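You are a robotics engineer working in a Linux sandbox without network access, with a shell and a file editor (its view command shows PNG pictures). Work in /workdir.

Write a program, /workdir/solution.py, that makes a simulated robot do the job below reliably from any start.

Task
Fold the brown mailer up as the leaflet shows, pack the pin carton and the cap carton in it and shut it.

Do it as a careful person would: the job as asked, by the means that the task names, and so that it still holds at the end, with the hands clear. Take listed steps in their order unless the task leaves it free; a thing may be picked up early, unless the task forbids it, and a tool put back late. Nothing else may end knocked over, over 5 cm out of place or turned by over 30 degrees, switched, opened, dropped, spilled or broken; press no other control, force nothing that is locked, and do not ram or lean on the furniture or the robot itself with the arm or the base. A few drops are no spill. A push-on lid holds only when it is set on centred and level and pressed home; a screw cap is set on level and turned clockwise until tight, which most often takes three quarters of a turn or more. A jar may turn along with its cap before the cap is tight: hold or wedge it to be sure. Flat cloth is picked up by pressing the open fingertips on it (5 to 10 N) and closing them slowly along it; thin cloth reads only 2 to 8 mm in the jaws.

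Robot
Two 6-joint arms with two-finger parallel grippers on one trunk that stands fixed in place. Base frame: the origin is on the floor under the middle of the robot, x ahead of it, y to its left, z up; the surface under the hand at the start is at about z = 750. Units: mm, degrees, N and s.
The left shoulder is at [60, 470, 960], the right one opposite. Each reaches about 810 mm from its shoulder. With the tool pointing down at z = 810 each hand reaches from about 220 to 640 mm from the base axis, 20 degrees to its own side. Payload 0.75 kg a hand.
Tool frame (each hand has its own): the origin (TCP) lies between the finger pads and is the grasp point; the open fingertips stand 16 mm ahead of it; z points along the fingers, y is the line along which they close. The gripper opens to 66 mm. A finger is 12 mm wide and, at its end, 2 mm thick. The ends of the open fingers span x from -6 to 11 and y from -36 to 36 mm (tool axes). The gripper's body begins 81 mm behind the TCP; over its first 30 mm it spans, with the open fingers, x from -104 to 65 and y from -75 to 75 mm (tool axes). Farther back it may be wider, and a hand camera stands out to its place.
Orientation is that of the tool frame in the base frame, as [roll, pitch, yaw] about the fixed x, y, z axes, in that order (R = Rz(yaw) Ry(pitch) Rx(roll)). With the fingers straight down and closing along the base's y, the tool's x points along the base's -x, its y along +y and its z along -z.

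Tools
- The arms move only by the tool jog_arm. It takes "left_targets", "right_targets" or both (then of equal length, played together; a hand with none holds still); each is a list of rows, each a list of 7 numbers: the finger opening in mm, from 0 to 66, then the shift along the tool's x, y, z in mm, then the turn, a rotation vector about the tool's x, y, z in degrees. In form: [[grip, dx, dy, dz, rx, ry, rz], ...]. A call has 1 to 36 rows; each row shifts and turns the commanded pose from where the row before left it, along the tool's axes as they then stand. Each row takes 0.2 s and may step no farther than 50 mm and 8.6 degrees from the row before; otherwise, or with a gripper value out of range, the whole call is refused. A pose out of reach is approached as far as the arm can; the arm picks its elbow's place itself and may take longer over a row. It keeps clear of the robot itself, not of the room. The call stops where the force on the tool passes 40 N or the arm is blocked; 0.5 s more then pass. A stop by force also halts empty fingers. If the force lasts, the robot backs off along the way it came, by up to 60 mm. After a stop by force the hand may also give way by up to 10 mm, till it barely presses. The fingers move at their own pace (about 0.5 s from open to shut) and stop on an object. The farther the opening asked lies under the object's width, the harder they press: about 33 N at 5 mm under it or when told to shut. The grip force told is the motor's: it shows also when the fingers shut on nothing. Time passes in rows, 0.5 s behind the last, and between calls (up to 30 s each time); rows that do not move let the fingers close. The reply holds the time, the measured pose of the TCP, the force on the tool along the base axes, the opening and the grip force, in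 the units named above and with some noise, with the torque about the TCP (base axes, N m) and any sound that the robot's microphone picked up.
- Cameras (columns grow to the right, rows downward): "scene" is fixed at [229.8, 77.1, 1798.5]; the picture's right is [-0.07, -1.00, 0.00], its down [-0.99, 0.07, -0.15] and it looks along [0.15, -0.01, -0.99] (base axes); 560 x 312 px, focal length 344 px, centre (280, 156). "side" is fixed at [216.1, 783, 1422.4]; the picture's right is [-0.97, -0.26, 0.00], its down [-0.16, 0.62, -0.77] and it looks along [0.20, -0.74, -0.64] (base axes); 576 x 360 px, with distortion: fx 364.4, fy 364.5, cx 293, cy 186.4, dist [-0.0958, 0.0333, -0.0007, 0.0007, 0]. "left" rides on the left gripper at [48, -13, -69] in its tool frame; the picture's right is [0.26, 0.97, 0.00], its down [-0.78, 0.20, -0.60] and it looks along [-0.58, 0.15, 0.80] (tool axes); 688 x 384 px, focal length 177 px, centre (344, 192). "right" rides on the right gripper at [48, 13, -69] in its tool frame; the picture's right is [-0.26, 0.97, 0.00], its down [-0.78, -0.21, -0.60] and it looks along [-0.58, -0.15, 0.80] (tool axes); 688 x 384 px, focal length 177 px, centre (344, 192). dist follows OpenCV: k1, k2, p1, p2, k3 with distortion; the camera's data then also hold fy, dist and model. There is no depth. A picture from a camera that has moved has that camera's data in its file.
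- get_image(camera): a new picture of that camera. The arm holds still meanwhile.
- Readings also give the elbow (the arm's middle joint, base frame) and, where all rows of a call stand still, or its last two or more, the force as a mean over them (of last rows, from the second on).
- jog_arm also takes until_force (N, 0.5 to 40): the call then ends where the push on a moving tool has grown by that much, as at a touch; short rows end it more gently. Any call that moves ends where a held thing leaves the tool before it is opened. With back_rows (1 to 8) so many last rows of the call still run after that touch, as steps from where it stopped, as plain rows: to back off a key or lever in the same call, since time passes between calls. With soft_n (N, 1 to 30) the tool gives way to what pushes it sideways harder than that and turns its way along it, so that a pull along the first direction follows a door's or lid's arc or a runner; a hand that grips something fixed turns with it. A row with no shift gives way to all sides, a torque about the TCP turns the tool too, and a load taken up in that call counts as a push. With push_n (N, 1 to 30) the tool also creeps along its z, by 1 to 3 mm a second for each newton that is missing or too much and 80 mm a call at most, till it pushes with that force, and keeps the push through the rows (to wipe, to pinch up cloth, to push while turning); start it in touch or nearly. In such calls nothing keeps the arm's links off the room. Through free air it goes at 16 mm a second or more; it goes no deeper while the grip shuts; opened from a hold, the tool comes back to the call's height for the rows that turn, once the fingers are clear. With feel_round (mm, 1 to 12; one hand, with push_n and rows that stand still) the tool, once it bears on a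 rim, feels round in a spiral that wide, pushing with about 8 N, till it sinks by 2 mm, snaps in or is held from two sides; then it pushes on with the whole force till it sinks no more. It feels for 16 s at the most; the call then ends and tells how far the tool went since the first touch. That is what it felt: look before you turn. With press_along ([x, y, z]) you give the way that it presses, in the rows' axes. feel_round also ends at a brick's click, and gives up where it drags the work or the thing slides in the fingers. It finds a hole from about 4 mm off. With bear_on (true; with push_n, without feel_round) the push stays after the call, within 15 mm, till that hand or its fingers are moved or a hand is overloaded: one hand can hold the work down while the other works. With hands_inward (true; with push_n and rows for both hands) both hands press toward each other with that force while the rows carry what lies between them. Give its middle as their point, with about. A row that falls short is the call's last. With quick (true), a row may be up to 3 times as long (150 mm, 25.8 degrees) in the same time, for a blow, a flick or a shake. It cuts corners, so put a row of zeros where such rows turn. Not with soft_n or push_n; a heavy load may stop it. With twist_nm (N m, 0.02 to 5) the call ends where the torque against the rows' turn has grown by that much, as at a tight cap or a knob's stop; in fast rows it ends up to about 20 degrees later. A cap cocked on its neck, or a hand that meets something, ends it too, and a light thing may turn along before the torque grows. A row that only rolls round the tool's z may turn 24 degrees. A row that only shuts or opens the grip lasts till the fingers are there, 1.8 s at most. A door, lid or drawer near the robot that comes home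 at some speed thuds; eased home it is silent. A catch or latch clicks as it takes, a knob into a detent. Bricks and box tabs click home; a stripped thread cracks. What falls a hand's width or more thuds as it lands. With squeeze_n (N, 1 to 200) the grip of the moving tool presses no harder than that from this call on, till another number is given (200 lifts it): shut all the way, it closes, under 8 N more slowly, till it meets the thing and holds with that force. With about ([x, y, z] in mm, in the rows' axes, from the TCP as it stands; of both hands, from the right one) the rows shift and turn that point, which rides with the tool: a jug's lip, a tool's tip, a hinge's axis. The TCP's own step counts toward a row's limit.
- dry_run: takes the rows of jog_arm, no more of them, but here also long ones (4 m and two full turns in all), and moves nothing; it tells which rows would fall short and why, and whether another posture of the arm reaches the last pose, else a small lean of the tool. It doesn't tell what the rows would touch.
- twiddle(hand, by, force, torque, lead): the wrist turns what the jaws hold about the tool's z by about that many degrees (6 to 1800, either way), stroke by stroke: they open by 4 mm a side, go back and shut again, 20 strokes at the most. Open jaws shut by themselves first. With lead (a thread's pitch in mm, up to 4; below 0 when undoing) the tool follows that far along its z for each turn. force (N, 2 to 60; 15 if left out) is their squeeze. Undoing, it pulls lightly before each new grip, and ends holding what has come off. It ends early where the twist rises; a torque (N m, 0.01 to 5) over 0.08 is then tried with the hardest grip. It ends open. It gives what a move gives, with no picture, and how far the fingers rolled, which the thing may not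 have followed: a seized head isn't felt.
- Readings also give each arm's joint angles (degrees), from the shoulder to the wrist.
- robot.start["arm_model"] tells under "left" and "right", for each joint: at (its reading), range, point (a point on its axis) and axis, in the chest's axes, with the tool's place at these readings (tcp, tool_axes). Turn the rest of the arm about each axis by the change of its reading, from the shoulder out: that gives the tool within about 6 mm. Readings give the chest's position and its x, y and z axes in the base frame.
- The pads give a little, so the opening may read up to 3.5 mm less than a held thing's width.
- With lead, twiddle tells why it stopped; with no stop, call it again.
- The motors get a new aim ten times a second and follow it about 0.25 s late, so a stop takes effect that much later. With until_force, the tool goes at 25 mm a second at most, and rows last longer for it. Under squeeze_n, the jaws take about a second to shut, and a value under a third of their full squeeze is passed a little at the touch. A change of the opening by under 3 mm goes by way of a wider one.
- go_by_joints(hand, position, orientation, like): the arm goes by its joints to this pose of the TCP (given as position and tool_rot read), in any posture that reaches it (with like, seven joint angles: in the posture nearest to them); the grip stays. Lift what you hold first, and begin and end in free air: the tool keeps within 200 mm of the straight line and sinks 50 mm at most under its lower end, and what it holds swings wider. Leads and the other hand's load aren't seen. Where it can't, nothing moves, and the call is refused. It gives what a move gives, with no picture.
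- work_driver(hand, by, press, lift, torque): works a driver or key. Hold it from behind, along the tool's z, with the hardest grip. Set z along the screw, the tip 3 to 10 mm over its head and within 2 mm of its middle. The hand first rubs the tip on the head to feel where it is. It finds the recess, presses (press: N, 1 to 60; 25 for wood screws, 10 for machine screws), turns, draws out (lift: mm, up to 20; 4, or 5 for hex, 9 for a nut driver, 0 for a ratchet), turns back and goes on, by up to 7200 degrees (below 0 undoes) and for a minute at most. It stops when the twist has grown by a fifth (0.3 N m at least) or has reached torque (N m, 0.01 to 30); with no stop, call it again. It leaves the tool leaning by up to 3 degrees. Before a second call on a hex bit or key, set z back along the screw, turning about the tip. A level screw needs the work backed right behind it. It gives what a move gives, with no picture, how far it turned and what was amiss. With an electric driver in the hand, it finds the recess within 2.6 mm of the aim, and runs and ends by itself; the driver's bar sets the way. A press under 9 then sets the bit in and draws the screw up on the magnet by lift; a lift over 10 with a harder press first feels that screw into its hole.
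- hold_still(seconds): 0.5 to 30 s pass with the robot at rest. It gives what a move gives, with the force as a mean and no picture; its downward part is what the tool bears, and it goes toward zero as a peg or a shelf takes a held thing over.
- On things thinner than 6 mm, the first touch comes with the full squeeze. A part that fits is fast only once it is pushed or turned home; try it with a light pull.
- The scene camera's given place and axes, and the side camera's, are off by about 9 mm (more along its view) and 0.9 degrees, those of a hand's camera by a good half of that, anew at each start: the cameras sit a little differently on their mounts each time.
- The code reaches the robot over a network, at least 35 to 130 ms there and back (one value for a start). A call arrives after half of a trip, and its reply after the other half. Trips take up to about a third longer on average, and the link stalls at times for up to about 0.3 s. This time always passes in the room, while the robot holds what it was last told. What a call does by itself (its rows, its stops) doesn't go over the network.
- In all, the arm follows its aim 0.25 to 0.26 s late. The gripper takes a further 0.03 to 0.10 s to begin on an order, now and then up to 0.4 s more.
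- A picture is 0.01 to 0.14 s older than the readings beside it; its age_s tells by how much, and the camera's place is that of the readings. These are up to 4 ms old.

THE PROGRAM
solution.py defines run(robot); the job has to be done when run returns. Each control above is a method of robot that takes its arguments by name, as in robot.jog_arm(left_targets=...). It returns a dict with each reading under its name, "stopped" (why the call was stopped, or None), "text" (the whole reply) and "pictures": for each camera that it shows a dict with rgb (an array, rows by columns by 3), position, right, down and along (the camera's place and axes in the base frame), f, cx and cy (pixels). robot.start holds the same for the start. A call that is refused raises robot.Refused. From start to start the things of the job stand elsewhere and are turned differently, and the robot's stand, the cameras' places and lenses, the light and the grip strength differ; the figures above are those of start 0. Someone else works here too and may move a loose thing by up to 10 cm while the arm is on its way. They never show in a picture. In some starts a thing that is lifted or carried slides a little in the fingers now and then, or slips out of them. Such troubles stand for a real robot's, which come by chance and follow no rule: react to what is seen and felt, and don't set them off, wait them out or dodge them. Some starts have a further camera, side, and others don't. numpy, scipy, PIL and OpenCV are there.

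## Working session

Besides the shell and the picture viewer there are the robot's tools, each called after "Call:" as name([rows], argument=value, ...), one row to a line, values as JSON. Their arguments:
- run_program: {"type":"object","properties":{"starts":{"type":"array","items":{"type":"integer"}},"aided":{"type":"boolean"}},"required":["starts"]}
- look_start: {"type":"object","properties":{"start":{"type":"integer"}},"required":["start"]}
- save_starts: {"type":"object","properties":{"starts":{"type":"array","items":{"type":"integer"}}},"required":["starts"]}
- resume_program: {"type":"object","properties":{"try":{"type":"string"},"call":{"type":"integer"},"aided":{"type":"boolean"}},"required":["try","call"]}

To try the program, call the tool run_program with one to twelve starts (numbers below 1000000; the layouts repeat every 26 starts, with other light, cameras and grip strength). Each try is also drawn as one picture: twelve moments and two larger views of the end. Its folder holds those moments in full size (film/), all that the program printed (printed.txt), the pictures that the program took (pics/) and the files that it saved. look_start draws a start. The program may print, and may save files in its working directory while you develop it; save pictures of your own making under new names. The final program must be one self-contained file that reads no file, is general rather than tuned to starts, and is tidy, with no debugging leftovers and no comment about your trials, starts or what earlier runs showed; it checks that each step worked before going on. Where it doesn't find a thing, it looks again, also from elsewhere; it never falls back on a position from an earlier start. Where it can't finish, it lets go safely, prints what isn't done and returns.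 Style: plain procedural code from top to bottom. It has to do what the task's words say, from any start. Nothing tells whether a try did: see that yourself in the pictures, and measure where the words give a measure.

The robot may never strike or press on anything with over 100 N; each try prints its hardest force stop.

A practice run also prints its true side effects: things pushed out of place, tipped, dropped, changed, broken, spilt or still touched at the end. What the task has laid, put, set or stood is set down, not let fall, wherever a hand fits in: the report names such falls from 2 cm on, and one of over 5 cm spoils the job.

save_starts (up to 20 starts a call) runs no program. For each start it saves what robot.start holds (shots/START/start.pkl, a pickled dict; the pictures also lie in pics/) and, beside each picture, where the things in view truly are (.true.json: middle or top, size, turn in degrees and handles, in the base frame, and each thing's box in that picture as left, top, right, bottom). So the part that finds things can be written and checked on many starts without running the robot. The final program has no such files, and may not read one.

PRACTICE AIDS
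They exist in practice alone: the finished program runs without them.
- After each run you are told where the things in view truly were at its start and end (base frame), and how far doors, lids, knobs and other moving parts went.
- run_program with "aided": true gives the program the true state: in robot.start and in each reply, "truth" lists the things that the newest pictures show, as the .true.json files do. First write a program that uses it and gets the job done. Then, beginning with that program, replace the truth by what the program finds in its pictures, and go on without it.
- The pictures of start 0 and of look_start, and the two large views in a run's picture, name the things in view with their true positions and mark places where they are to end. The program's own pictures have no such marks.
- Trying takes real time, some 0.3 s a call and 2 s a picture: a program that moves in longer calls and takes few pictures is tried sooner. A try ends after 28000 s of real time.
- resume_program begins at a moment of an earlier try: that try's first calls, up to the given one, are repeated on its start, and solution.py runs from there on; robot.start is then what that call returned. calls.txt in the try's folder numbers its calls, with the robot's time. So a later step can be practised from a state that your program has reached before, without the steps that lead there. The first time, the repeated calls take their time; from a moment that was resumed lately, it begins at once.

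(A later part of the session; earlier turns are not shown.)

```bash
cd /workdir && wc -l src/*.py && cat src/a_core.py
```

```text
  304 src/a_core.py
  352 src/b_see.py
  357 src/c_fold.py
  181 src/d_pack.py
  126 src/e_shut.py
   66 src/f_main.py
   83 src/z_dev.py
 1469 total
import re

import numpy as np
import cv2
from scipy.ndimage import map_coordinates
from scipy.optimize import least_squares
from scipy.spatial.transform import Rotation

# ---------------------------------------------------------------- the arms

TABLE = 750.0
UPPER_ARM, FOREARM, HAND = 305.9, 300.0, 199.8
SIDE = {'left': 1, 'right': -1}
OTHER = {'left': 'right', 'right': 'left'}
GIVE = np.array([1.2, 0.22, 0.23, 4.0, 1.2, 4.0])           # degrees a joint yields per N m
GRIPPER = np.array([(x, side * y, z) for x, y, z in ((-25, 60, -50), (28, 60, -50), (-20, 76, -72), (22, 76, -72), (65, 22, -72),
                                                     (-110, 22, -93)) for side in (1, -1)], float)
UP = np.array([0.0, 0.0, 1.0])
STATE = {}


class Trouble(Exception):
    """A step did not work."""


def turn(vector):
    return Rotation.from_rotvec(np.array(vector, float), degrees=True).as_matrix()


def turn_of(matrix):
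    return Rotation.from_matrix(matrix).as_rotvec(degrees=True)


def heading(degrees):
    return np.array([np.cos(np.radians(degrees)), np.sin(np.radians(degrees)), 0.0])


def shoulder(hand):
    return np.array([60.0, 470.0 * SIDE[hand], 960.0])


def forward(hand, q):
    """TCP pose at the joint angles q, with a point on each joint's axis and the axis itself."""
    waist = turn([0, 0, q[0]])
    elbow = shoulder(hand) + UPPER_ARM * (waist @ turn([0, q[1] + 11.31 - 90, 0]))[:, 0]
    fore = waist @ turn([0, q[1] + q[2] - 90, 0])
    wrist = elbow + FOREARM * fore[:, 0]
    rolled = fore @ turn([q[3], 0, 0])
    end = rolled @ turn([0, q[4], 0]) @ turn([q[5], 0, 0])
    points = np.array([shoulder(hand), shoulder(hand), elbow, wrist, wrist, wrist])
    axes = np.array([UP, waist[:, 1], waist[:, 1], fore[:, 0], rolled[:, 1], end[:, 0]])
    return wrist + HAND * end[:, 0], np.stack([-end[:, 2], end[:, 1], end[:, 0]], 1), points, axes


def inverse(hand, position, rotation):
    """Joint angles for a TCP pose, elbow up and wrist bent down."""
    wrist = position - HAND * rotation[:, 2] - shoulder(hand)
    reach = min(np.linalg.norm(wrist), UPPER_ARM + FOREARM - 0.01)
    rise = np.degrees(np.arctan2(wrist[2], np.hypot(wrist[0], wrist[1])))
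    upper = rise + np.degrees(np.arccos((UPPER_ARM ** 2 + reach ** 2 - FOREARM ** 2) / (2 * UPPER_ARM * reach)))
    lower = rise - np.degrees(np.arccos((FOREARM ** 2 + reach ** 2 - UPPER_ARM ** 2) / (2 * FOREARM * reach)))
    waist = np.degrees(np.arctan2(wrist[1], wrist[0]))
    m = (turn([0, 0, waist]) @ turn([0, -lower, 0])).T @ np.stack([rotation[:, 2], rotation[:, 1], -rotation[:, 0]], 1)
    bends = np.degrees([np.arctan2(m[1, 0], -m[2, 0]), np.arccos(np.clip(m[0, 0], -1, 1)), np.arctan2(m[0, 1], m[0, 2])])
    return np.array([waist, 90 - 11.31 - upper, upper + 11.31 - lower, *bends])


def slack(hand, q):
    """How far each joint sags from its aim under the arm's weight, and how far it trails when moving, in degrees."""
    position, _, points, axes = forward(hand, q)
    elbow, wrist = points[2], points[3]
    weights = [(7.8, (points[0] + elbow) / 2), (7.4, (elbow + wrist) / 2), (7.8, (wrist + position) / 2 - 15 * axes[5])]
    at_shoulder, at_elbow = (sum(weight * np.cross(UP, centre - points[joint]) @ axes[joint] / 1000
                                 for weight, centre in weights[joint - 1:]) for joint in (1, 2))
    return (np.array([0, 0.171 * at_shoulder, 0.15 * at_elbow, 0, 0.05, 0]),
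            np.array([0.25, 0.1 * at_shoulder, 0.15 * at_elbow, 0.12, 0.12, 0.3]))


def comfortable(q):
    return q[1] < 68 and 22 < q[2] < 172 and abs(q[3]) < 168 and 10 < q[4] < 120 and abs(q[5]) < 168


def within_reach(hand, point, rotation):
    """Whether a fingertip pose of the base frame is easy on the joints and keeps the gripper clear of the robot's own stand."""
    q = inverse(hand, point - rotation @ fingertip(0, 0), rotation)
    position, axes = forward(hand, q - STATE[hand]['offsets'])[:2]
    corners = position + GRIPPER @ axes.T
    return (comfortable(q) and q[2] > 36 and 17 < q[4] < 112 and abs(q[5]) < 155
            and np.linalg.norm(np.maximum(corners[:, ::2] - (180, 865), 0), axis=1).min() > 25)


def read_pose(hand):
    reply = STATE['reply']
    return np.array(reply[hand + '_position']), Rotation.from_euler('xyz', reply[hand + '_tool_rot'], degrees=True).as_matrix()


def true_joints(hand):
    return inverse(hand, *read_pose(hand)) + STATE[hand]['offsets']


def to_base(point, box=None):
    x, y, yaw = STATE['box'] if box is None else box
    return np.array([x, y, TABLE]) + turn([0, 0, yaw]) @ np.array(point, float)


def to_box(point):
    x, y, yaw = STATE['box']
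    return turn([0, 0, -yaw]) @ (np.array(point, float) - [x, y, TABLE])


def box_axes():
    return turn([0, 0, STATE['box'][2]])


def tilted(towards, lean, camera=180):
    """Tool orientation in the mailer's axes: camera towards one heading, then the body leaning towards another."""
    x = heading(camera)
    return turn(lean * heading(towards + 90)) @ np.stack([x, np.cross(x, UP), -UP], 1)


def own(hand, towards, lean, camera):
    """A tool orientation given for the left hand, mirrored for the right one."""
    return tilted(SIDE[hand] * towards, lean, SIDE[hand] * camera)


def fingertip(finger, grip):
    """The end of one finger (finger is +1 or -1 along the tool's y), or the point between both (0), in tool axes."""
    return np.array([3.0, finger * (grip / 2 + 1), 16.0])


def where(hand, finger=0):
    """Where a fingertip is now, in the mailer's frame."""
    position, rotation = forward(hand, true_joints(hand))[:2]
    return to_box(position + rotation @ fingertip(finger, STATE['reply'][hand + '_grip_width']))


def opening(hand):
    return STATE['reply'][hand + '_grip_width']


def send(control, **arguments):
    try:
        reply = STATE['reply'] = getattr(STATE['robot'], control)(**arguments)
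    except STATE['robot'].Refused as refusal:
        raise Trouble('%s was refused: %s' % (control, refusal))
    STATE['clicked'] |= 'heard: click' in reply['text']
    return reply


def require(condition, complaint):
    if not condition:
        raise Trouble(complaint)


def aim_again(hand, aim):
    """Set a hand's commanded pose outright; after a stop the robot has put it wherever the hand was."""
    q = inverse(hand, *aim)
    flip = -SIDE[hand]
    return not send('go_by_joints', hand=hand, position=aim[0].tolist(),
                    orientation=Rotation.from_matrix(aim[1]).as_euler('xyz', degrees=True).tolist(),
                    like=[float(v) for v in (flip * q[0], q[1], 0, q[2], flip * q[3], q[4], flip * q[5])])['stopped']


def note_stop():
    """After a stop the robot aims at where its hands are."""
    for hand in SIDE:
        STATE[hand].update(aim=read_pose(hand), goal=forward(hand, true_joints(hand))[:2], push=np.zeros(3))


def play(paths):
    """Send one arm, or both together, through lists of (joint angles, finger opening)."""
    rows = {hand: [] for hand in paths}
    aims = [{hand: STATE[hand]['aim'] for hand in SIDE}]
    for stations in zip(*paths.values()):
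        steps = {}
        for hand, (q, grip) in zip(paths, stations):
            position, rotation = forward(hand, q)[:2]
            steps[hand] = (grip, position - aims[-1][hand][0], turn_of(aims[-1][hand][1].T @ rotation))
        parts = 1 + int(max(max(np.linalg.norm(shift) / 48, np.linalg.norm(twist) / 8.4) for _, shift, twist in steps.values()))
        for _ in range(parts):
            aims.append(dict(aims[-1]))
            for hand, (grip, shift, twist) in steps.items():
                position, rotation = aims[-1][hand]
                rows[hand].append([float(v) for v in (grip, *(rotation.T @ shift / parts), *(twist / parts))])
                aims[-1][hand] = (position + shift / parts, rotation @ turn(twist / parts))
    done = 0
    try:
        while done < len(aims) - 1:
            reply = send('jog_arm', **{hand + '_targets': rows[hand][done:done + 36] for hand in paths})
            if 'left the tool' in (reply['stopped'] or ''):
                require(not any(STATE[hand]['holds'] == 'carton' for hand in paths), 'a carton slipped out of the fingers')
                done += int(re.search(r'row (\d+)', reply['stopped']).group(1))
                tell('lost', list(paths)[0])
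                require(any(all(aim_again(hand, aims[done][hand]) for hand in SIDE) for _ in range(5)), 'the arms did not go on')
            else:
                require(not reply['stopped'], reply['stopped'])
                require('out of reach' not in reply['text'], 'a pose was out of reach')
                done += 36
    except Trouble:
        note_stop()
        raise
    for hand in paths:
        STATE[hand]['aim'] = aims[-1][hand]


def jump(hand, point, rotation, finger=0, grip=None):
    """Go by the joints, through free air, to put a fingertip at a point of the mailer's frame."""
    arm = STATE[hand]
    grip = arm['grip'] if grip is None else grip
    rotation = box_axes() @ rotation
    position = to_base(point) - rotation @ fingertip(finger, grip)
    q = inverse(hand, position, rotation)
    DEVHOOK(hand, q, None)
    require(comfortable(q), 'the %s hand cannot reach there' % hand)
    first, last = inverse(hand, *arm['aim']), q - arm['offsets'] - slack(hand, q)[0]
    count = int(max(np.linalg.norm(position - arm['goal'][0]) / 40, np.linalg.norm(last - first) / 7.5)) + 2
    arm.update(goal=(position, rotation), grip=grip, push=np.zeros(3))
    play({hand: [(each, grip) for each in np.linspace(first, last, count + 1)[1:]]})


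def way(point=None, rotation=None, grip=None, push=None):
    """A waypoint in the mailer's frame; what is left out stays as it was. push is the force to exert there."""
    return point, rotation, grip, push


def plan(hand, ways, finger=0, pace=20.0):
    """The path that leads a fingertip through the waypoints, pace mm a row, making up for the joints' sag, friction and give."""
    arm = STATE[hand]
    position, rotation = arm['goal']
    grip, push = arm['grip'], arm['push']
    stations = []
    for point, new_rotation, new_grip, new_push in ways:
        start = position + rotation @ fingertip(finger, grip)
        shift = np.zeros(3) if point is None else to_base(point) - start
        twist = np.zeros(3) if new_rotation is None else turn_of(box_axes() @ new_rotation @ rotation.T)
        widen = 0 if new_grip is None else new_grip - grip
        more = np.zeros(3) if new_push is None else box_axes() @ np.array(new_push, float) - push
        count = int(np.ceil(max(np.linalg.norm(shift) / pace, np.linalg.norm(twist) / min(6, pace / 1.5),
                                np.linalg.norm(more) / 4, abs(widen) / (pace if finger else 30), 0.1)))
        for share in np.arange(1, count + 1) / count:
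            turned = turn(share * twist) @ rotation
            tip = start + share * shift
            width = float(np.clip(grip + share * widen, 0, 66))
            stations.append((tip - turned @ fingertip(finger, width), turned, width, push + share * more, tip))
        position, rotation, grip, push = stations[-1][:4]
    DEVHOOK(hand, stations, finger)
    before = inverse(hand, *arm['goal']) if arm['push'].any() else true_joints(hand)
    drive = np.zeros(6)
    path = []
    for position, rotation, grip, push, tip in stations:
        q = inverse(hand, position, rotation)
        require(comfortable(q), 'the %s hand cannot reach there' % hand)
        points, axes = forward(hand, q)[2:]
        drive = np.clip(drive + (q - before) / 0.12, -1, 1)
        sag, trail = slack(hand, q)
        settled = q - arm['offsets'] - sag + GIVE * (np.cross(tip - points, push) * axes).sum(1) / 1000
        path.append((settled + drive * trail, grip))
        before = q
    arm.update(goal=(position, rotation), grip=grip, push=push)
    return path + [path[-1], (settled, grip)]


def move(hand, ways, finger=0, pace=20.0):
    play({hand: plan(hand, ways, finger, pace)})


def lag(hand):
    """How far the fingertips are from where they were sent, in the mailer's axes."""
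    position, rotation = STATE[hand]['goal']
    return where(hand) - to_box(position + rotation @ fingertip(0, 0))


def backwards(hand):
    return -box_axes().T @ STATE[hand]['goal'][1][:, 2]


def pause(seconds):
    send('hold_still', seconds=seconds)


def rest(hand):
    """Take a hand up and out to its own side, where it hides nothing."""
    point = np.array([300.0, 520 * SIDE[hand], TABLE + 230])
    if np.linalg.norm(to_base(where(hand)) - point) > 50:
        jump(hand, to_box(point), box_axes().T @ tilted(0, 0))


def release(hand):
    """Open the fingers a little and draw them back along their own line."""
    STATE[hand]['holds'] = None
    move(hand, [way(push=np.zeros(3)), way(grip=min(66, opening(hand) + 26)), way(), way(where(hand) + 75 * backwards(hand)),
                way(where(hand) + 130 * backwards(hand))])


def wake(robot):
    STATE.clear()
    STATE.update(robot=robot, reply=robot.start, box=np.zeros(3), angles={}, clicked=False)
    for hand in SIDE:
        picture = robot.start['pictures'][hand]
        position, rotation = read_pose(hand)
        axes = np.stack([picture['right'], picture['down'], picture['along']], 1)
        STATE[hand] = dict(offsets=np.zeros(6), mount=np.zeros(6), aim=(position, rotation), goal=(position, rotation), grip=66.0,
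                           push=np.zeros(3), holds=None,
                           camera=(rotation.T @ (np.array(picture['position']) - position), rotation.T @ axes))
```

```bash
cd /workdir && cat src/b_see.py
```

```text
# ---------------------------------------------------------------- the mailer's shape
# Its frame: the origin under the middle of the floor, a towards the lid, b to the left, z up.

CARD = 2.6
OUTLINES = {
    'floor': [(-51.5, -88.2), (51.5, -88.2), (51.5, 88.2), (-51.5, 88.2)],
    'front wall': [(-51.5, 84.8), (-110.4, 84.8), (-110.4, 9), (-104, 7), (-100.5, 0), (-104, -7), (-110.4, -9),
                   (-110.4, -84.8), (-51.5, -84.8)],
    'back wall': [(51.5, -84.8), (110.4, -84.8), (110.4, 84.8), (51.5, 84.8)],
    'lid': [(110.4, -76.9), (210, -76.9), (210, 76.9), (110.4, 76.9)],
    'tuck flap': [(210, -73), (247, -73), (258, -68), (263, -57), (263, 57), (258, 68), (247, 73), (210, 73)],
}
HINGES = {'front wall': ('floor', 0, -51.5), 'back wall': ('floor', 0, 51.5), 'lid': ('back wall', 0, 110.4),
          'tuck flap': ('lid', 0, 210.0)}                 # parent, the axis across the crease, the crease's place
SIDE_PARTS = {
    'wing': ('lid', 76.9, [(114, 76.9), (203, 76.9), (203, 81), (186, 126), (160, 126), (140, 116), (124, 101), (114, 84)]),
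    'back ear': ('back wall', 84.8, [(54.5, 84.8), (108.5, 84.8), (107, 104), (92, 130.6), (58, 130.6), (54.5, 126)]),
    'front ear': ('front wall', 84.8, [(-54.5, 84.8), (-108.5, 84.8), (-107, 104), (-92, 130.6), (-58, 130.6), (-54.5, 126)]),
    'outer wall': ('floor', 88.2, [(-51.5, 88.2), (51.5, 88.2), (51.5, 147.3), (-51.5, 147.3)]),
    'wall top': ('outer wall', 147.3, [(-48.5, 147.3), (48.5, 147.3), (48.5, 154), (-48.5, 154)]),
    'inner wall': ('wall top', 154.0, [(-48.5, 154), (48.5, 154), (46.3, 210), (10, 210), (9, 212.4),
                                       (-9, 212.4), (-10, 210), (-46.3, 210)]),
}
for _side, _sign in SIDE.items():
    for _name, (_parent, _crease, _outline) in SIDE_PARTS.items():
        OUTLINES[_side + ' ' + _name] = [(a, _sign * b) for a, b in _outline]
        HINGES[_side + ' ' + _name] = (_side + ' ' + _parent if _parent in SIDE_PARTS else _parent, 1, _sign * _crease)


def edge_samples(outline):
    """Points along both rims of a panel, and the rim's direction at each."""
    corners = np.array(outline, float)
    points, directions = [], []
    for first, second in zip(corners, np.roll(corners, -1, 0)):
        length = np.linalg.norm(second - first)
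        count = max(1, int(length / 4))
        for share in (np.arange(count) + 0.5) / count:
            for z in (0, CARD):
                points.append([*(first + share * (second - first)), z])
                directions.append([*((second - first) / length), 0])
    return np.array(points), np.array(directions)


SAMPLES = {name: edge_samples(outline) for name, outline in OUTLINES.items()}


def panel_poses(angles):
    poses = {'floor': (np.eye(3), np.zeros(3))}
    for name, (parent, across, crease) in HINGES.items():
        angle = np.radians(angles.get(name, 0.0)) * np.sign(crease)
        fold = np.eye(3)
        fold[across, across] = fold[2, 2] = np.cos(angle)
        fold[2, across], fold[across, 2] = np.sin(angle), -np.sin(angle)
        pivot = np.array([0, 0, CARD / 2])
        pivot[across] = crease
        rotation, origin = poses[parent]
        poses[name] = (rotation @ fold, origin + rotation @ (pivot - fold @ pivot))
    return poses


def rim_points(angles, along=0.0):
    poses = panel_poses(angles)
    return np.vstack([(points + along * directions) @ poses[name][0].T + poses[name][1]
                      for name, (points, directions) in SAMPLES.items()])


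# ---------------------------------------------------------------- seeing

def take(name):
    """A picture: brown is about 1 on card and 0 on the table, clear is 0 where the black robot hides the view."""
    return prepare(name, STATE['robot'].get_image(camera=name)['pictures'][name])


def prepare(name, picture):
    rgb, lens = picture['rgb'], (picture['f'], picture['cx'] - 0.5, picture['cy'] - 0.5)
    if 'dist' in picture:
        given, wanted = (np.array([[lens[0], 0, lens[1]], [0, f, lens[2]], [0, 0, 1]]) for f in (picture['fy'], lens[0]))
        rgb = cv2.undistort(rgb, given, np.array(picture['dist']), None, wanted)
    smooth = cv2.GaussianBlur(rgb.astype(np.float32), (0, 0), 0.7) + 6
    warmth = np.log(smooth[..., 0] / smooth[..., 2])
    redness = np.log(smooth[..., 0] / smooth[..., 1])
    light = smooth.max(2)
    counts, edges = np.histogram(warmth[light > 80], np.arange(-0.4, 1.2, 0.02))
    counts = np.convolve(counts, [1, 2, 3, 2, 1], 'same')
    grey = edges[np.argmax(np.sqrt(counts[:-18] * (counts[18:] + 0.002 * counts.max())) * (counts[:-18] + 1) ** 0.1)] + 0.01
    table = (np.abs(warmth - grey) < 0.04) & (light > 80)
    brown = (warmth - grey) / 0.36
    clear = light > np.where(brown > 0.7, 0.22, 0.5) * np.percentile(light[table], 70)
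    view = dict(name=name, brown=brown, clear=clear.astype(np.float32), lens=lens,
                blue=np.clip((grey - warmth) / 0.6, 0, 1) * (light > 50),
                orange=np.clip((redness - np.median(redness[table]) - (0.25 if name in SIDE else 0.1)) / 0.3, 0, 1)
                * (light > 0.6 * np.percentile(light[table], 70)),
                axes=np.stack([picture['right'], picture['down'], picture['along']], 1), place=np.array(picture['position']))
    if name in SIDE:
        place, axes = STATE[name]['camera']
        rotation = view['axes'] @ axes.T
        view['joints'] = inverse(name, view['place'] - rotation @ place, Rotation.from_matrix(rotation).as_matrix())
    elif 'scene' in STATE:
        view['axes'], view['place'] = STATE['scene']
    return view


def camera_of(view, box, offsets=None, mount=None):
    """The camera's axes, place and lens in the frame of a mailer that lies at box = (x, y, yaw)."""
    axes, place = view['axes'], view['place']
    if view['name'] in SIDE:
        arm = STATE[view['name']]
        mount = arm['mount'] if mount is None else mount
        position, rotation = forward(view['name'], view['joints'] + (arm['offsets'] if offsets is None else offsets))[:2]
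        axes, place = rotation @ arm['camera'][1] @ turn(mount[3:]), position + rotation @ (arm['camera'][0] + mount[:3])
    back = turn([0, 0, -box[2]])
    return back @ axes, back @ (place - [box[0], box[1], TABLE]), view['lens']


def nudged(camera, by):
    return turn(by[3:6]) @ camera[0], camera[1] + by[:3], camera[2]


def project(camera, points):
    axes, place, (focal, column, row) = camera
    seen = (points - place) @ axes
    return np.array([column, row]) + focal * seen[..., :2] / np.maximum(seen[..., 2:], 8), seen[..., 2]


def sample(image, pixels):
    return map_coordinates(image, [pixels[..., 1], pixels[..., 0]], order=1)


def silhouette(camera, angles, shape):
    poses = panel_poses(angles)
    mask = np.zeros(shape, np.uint8)
    for name, outline in OUTLINES.items():
        corners = np.array(outline, float)
        rim = np.vstack([np.linspace(a, b, 4, endpoint=False) for a, b in zip(corners, np.roll(corners, -1, 0))])
        for z in (0, CARD / 2, CARD):
            pixels = project(camera, np.c_[rim, np.full(len(rim), z)] @ poses[name][0].T + poses[name][1])[0]
            cv2.fillPoly(mask, [np.round(np.clip(pixels, -4000, 4000) * 8).astype(np.int32)], 1, shift=3)
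    return mask.astype(np.float32)


def rim_matches(view, camera, angles, reach):
    """Pair the model's outline with the nearest card-to-table edges of the picture, within reach pixels."""
    pixels, depth = project(camera, rim_points(angles))
    tangent = project(camera, rim_points(angles, 1.0))[0] - pixels
    normal = tangent[:, ::-1] * [1, -1] / (np.linalg.norm(tangent, axis=1, keepdims=True) + 1e-9)
    mask = silhouette(camera, angles, view['brown'].shape)
    step = sample(mask, pixels - 1.6 * normal) - sample(mask, pixels + 1.6 * normal)
    normal *= np.where(step < 0, -1, 1)[:, None]
    outer = np.nonzero((np.abs(step) > 0.6) & (depth > 20) & (sample(mask, pixels + 5 * normal) < 0.3)
                       & (sample(mask, pixels - 4 * normal) > 0.7))[0]
    span = np.arange(-reach - 3, reach + 5)
    lines = pixels[outer, None] + span[None, :, None] * normal[outer, None]
    brown, clear = sample(view['brown'], lines), sample(view['clear'], lines) > 0.9
    k = np.arange(3, len(span) - 4)
    edge = ((brown[:, k] >= 0.5) & (brown[:, k + 1] < 0.5) & (brown[:, k - 2] > 0.65) & (brown[:, k - 2] < 1.7)
            & (brown[:, k + 3] < 0.4) & clear[:, k - 2] & clear[:, k] & clear[:, k + 1] & clear[:, k + 3])
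    offset = span[k] + (brown[:, k] - 0.5) / np.maximum(brown[:, k] - brown[:, k + 1], 1e-6)
    nearest = np.argmin(np.where(edge, np.abs(offset), 1e9), 1)
    rows = np.arange(len(outer))
    found = edge[rows, nearest]
    index = outer[found]
    visible = clear[:, reach] & clear[:, reach + 6]
    return index, normal[index], pixels[index] + offset[rows, nearest][found, None] * normal[index], outer[visible]


def misses(camera, points, matches):
    index, normal, pixels = matches[:3]
    return ((project(camera, points[index])[0] - pixels) * normal).sum(1)


def fit_outline(views, model, spread, reaches=(30, 22, 16, 11, 8, 6, 4, 3, 3)):
    """Adjust the parameters of model(x) -> (cameras, angles), each within about its spread, to the pictures' edges."""
    spread = np.array(spread, float)
    x = np.zeros(len(spread))
    for reach in reaches:
        cameras, angles = model(x * spread)
        matches = [rim_matches(view, camera, angles, reach) for view, camera in zip(views, cameras)]

        def errors(trial):
            cameras, angles = model(trial * spread)
            points = rim_points(angles)
            return np.concatenate([misses(camera, points, each) for camera, each in zip(cameras, matches)])

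        error = errors(x)
        slopes = np.stack([(errors(x + 0.01 * unit) - error) * 100 for unit in np.eye(len(x))], 1)
        step, scale = np.zeros(len(x)), max(1.0, reach / 4)
        for _ in range(4):
            weights = 1 / (1 + ((error + slopes @ step) / scale) ** 2) / (3 * scale) ** 2
            information = slopes.T @ (slopes * weights[:, None]) + np.eye(len(x))
            step = -np.linalg.solve(information, slopes.T @ (weights * error) + x)
        x = x + step
    share = len(error) / max(40, sum(len(each[3]) for each in matches))
    return x * spread, share, matches


def plan_view(view, image, height, cell, centre, half):
    """An image laid out on a level plane of the base frame, half cells each way: rows run along x, columns along y."""
    x, y = np.mgrid[-half[0]:half[0] + 1, -half[1]:half[1] + 1] * cell + np.reshape(centre[:2], (2, 1, 1))
    pixels, depth = project(camera_of(view, np.zeros(3)), np.stack([x, y, np.full(x.shape, height)], -1))
    return (sample(image, pixels) * (depth > 20)).astype(np.float32)


def card_votes(view):
    return np.where((view['brown'] > 0.5) & (view['brown'] < 2.2), 1.0, -1.0) * view['clear']


def find_mailer(view, near, span, yaws):
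    """Search a picture for the mailer, folded as it is thought to be, within span mm; gives (x, y, yaw) and a score."""
    reach = int(span / 4)
    plan = plan_view(view, card_votes(view), 0, 4.0, near, (85 + reach, 85 + reach))
    eye = camera_of(view, [*near[:2], 0])[1]
    poses = panel_poses(STATE['angles'])
    best = (-1e9, None)
    for yaw in yaws:
        shape = np.zeros((171, 171), np.float32)
        for name, outline in OUTLINES.items():
            corners = (np.c_[outline, np.full(len(outline), CARD / 2)] @ poses[name][0].T + poses[name][1]) @ turn([0, 0, yaw]).T
            shadow = eye[:2] + (corners[:, :2] - eye[:2]) * eye[2] / (eye[2] - corners[:, 2:])
            cv2.fillPoly(shape, [np.round((shadow[:, ::-1] / 4 + 85) * 8).astype(np.int32)], 1, shift=3)
        scores = cv2.matchTemplate(plan, 1.5 * shape - 0.5 * cv2.dilate(shape, np.ones((11, 11))), cv2.TM_CCORR) / shape.sum()
        row, column = np.unravel_index(np.argmax(scores), scores.shape)
        if scores[row, column] > best[0]:
            best = (scores[row, column], np.array([near[0] + 4.0 * (row - reach), near[1] + 4.0 * (column - reach), yaw]))
    return best[1], best[0]


def sight_blank(view):
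    """The flat blank's place as one picture gives it, that picture's edge matches and its camera; None if it is not seen well."""
    box, score = find_mailer(view, (370, 0), 260, range(-66, 67, 3))
    camera = camera_of(view, box)
    _, share, matches = fit_outline([view], lambda x: ([nudged(camera, x)], {}), [15, 15, 12, 4, 4, 4],
                                       (40, 30, 22, 16, 11, 8, 6, 4, 3, 3) if view['name'] in SIDE else (6, 4, 3, 2))
    return (box, matches[0]) if score > 0.2 and share > 0.65 and len(matches[0][0]) > 100 else None


def calibrate_scene(view):
    """Correct the fixed camera's pose by the blank, whose place the hands' cameras have given."""
    camera = camera_of(view, STATE['box'])
    by, share, _ = fit_outline([view], lambda x: ([nudged(camera, x)], {}), [9, 9, 14, 0.9, 0.9, 0.9], (16, 12, 8, 6, 4, 3, 2, 2))
    axes, place, _ = nudged(camera, by)
    if share > 0.7:
        STATE['scene'] = (box_axes() @ axes, to_base(place))
    return share > 0.7


def overlap(views, box, angles):
    return sum((card_votes(view) * silhouette(camera_of(view, box), angles, view['brown'].shape)).sum() for view in views)


def fit_mailer(views, spreads):
    """Refine the mailer's place and the named fold angles; gives the share of its outline that was found."""
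    box, angles, count = STATE['box'], STATE['angles'], len(views)

    def model(x):
        cameras = [nudged(camera_of(view, box + x[:3]), np.r_[x[3 + 3 * k:6 + 3 * k], 0, 0, 0]) for k, view in enumerate(views)]
        return cameras, {**angles, **{name: angles.get(name, 0) + by for name, by in zip(spreads, x[3 + 3 * count:])}}

    x, share, _ = fit_outline(views, model, [10, 10, 5] + [0.8] * 3 * count + list(spreads.values()), (9, 7, 5, 4, 3, 2, 2))
    STATE.update(box=box + x[:3], angles=model(x)[1])
    return share


def solve_calibration(sightings):
    """Fit the blank's place and each arm's joint offsets and camera mount; gives each picture's mean miss."""
    spread = np.array([100, 100, 30] + [1.5, 1, 1, 4, 2, 3, 5, 5, 5, 0.6, 0.6, 0.6] * 2, float)
    start = np.r_[np.median([box for _, box, _ in sightings], 0), np.zeros(24)]
    points = rim_points({})

    def errors(x):
        own = {'left': x[3:15], 'right': x[15:]}
        return [misses(camera_of(view, x[:3], own[view['name']][:6], own[view['name']][6:]), points, matches)
                for view, _, matches in sightings]

    x = least_squares(lambda x: np.concatenate([each / 8 for each in errors(x)] + [(x - start) / spread]), start, x_scale=spread).x
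    STATE['box'] = x[:3]
    STATE['left'].update(offsets=x[3:9], mount=x[9:15])
    STATE['right'].update(offsets=x[15:21], mount=x[21:])
    return [np.abs(each).mean() for each in errors(x)]


def calibrate():
    """Look at the flat blank from several postures of each arm, to learn where it lies and how arms and cameras misread."""
    postures = [((-60, 30, 130), 0, 0, 180), ((-30, 150, 75), 90, 45, 180), ((-30, 40, 100), 135, 35, 180),
                ((0, 120, 105), 0, 0, 90), ((0, 100, 85), 90, 40, 90)]
    for hand in SIDE:
        rest(hand)
    guess = (sight_blank(take('scene')) or [np.array([350.0, 0, 0])])[0]
    sightings = []
    for hand, side in SIDE.items():
        for (a, b, z), towards, lean, camera in postures:
            STATE['box'] = np.array([np.clip(guess[0], 330, 400), side * max(side * guess[1], -20), 0])
            jump(hand, (a, side * b, z), own(hand, towards, lean, camera), grip=66)
            view = take(hand)
            sighting = sight_blank(view)
            if sighting:
                sightings.append((view, *sighting))
                guess = sighting[0]
        rest(hand)
    while True:
        require(all(sum(view['name'] == hand for view, _, _ in sightings) >= 4 for hand in SIDE), 'the blank was not seen well enough')
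        miss = solve_calibration(sightings)
        tell('cal %s %s' % (f0(miss, 1), f0(STATE['box'], 1)))
        if max(miss) < 1.5:
            break
        del sightings[int(np.argmax(miss))]
    STATE.pop('scene', None)
    require(calibrate_scene(take('scene')), 'the fixed camera does not show the blank where the hands saw it')


def angle(name):
    return STATE['angles'].get(name, 0.0)


def choose(views, choices):
    """Of several sets of fold angles, adopt the one whose outline covers the card in the pictures best."""
    STATE['angles'] = max(({**STATE['angles'], **choice} for choice in choices), key=lambda each: overlap(views, STATE['box'], each))


def locate(hand=None, unsure=(), here=False):
    """Find the mailer anew, from above and with one hand's camera; unsure lists, for doubtful folds, how they may stand.

    Gives how far, in mm, it was from where it was thought to be."""
    if hand and not here:
        jump(hand, (10, 225 * SIDE[hand], 200), own(hand, 90, 50, 90), grip=66)
    views = [take(name) for name in ('scene', hand) if name]
    before = STATE['box']
    for choices in unsure:
        choose(views, choices)
    found = find_mailer(views[0], before, 132, before[2] + np.arange(-45, 46, 3))[0]
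    if overlap(views[:1], found, STATE['angles']) > 1.05 * overlap(views[:1], before, STATE['angles']):
        STATE['box'] = found
    spreads = {name: 4 for name in ('back wall', 'front wall') if angle(name) > 20}
    if angle('back wall') > 20:
        spreads.update({name: 3 for name in ('lid', 'tuck flap', 'left wing', 'right wing')})
    for _ in range(2 if unsure else 1):
        for choices in unsure:
            choose(views, choices)
            spreads.update({name: 10 for name in choices[0] if name in spreads})
        share = fit_mailer(views, spreads)
    report(views, share)
    require(share > 0.45, 'the mailer is not seen as it should be')
    return np.linalg.norm((STATE['box'] - before) * [1, 1, 2])


def one_of(name, *angles):
    return [{name: each} for each in angles]


def check_place():
    """A last look before a hand comes down on the mailer."""
    require(locate() < 20, 'the mailer has moved')
```

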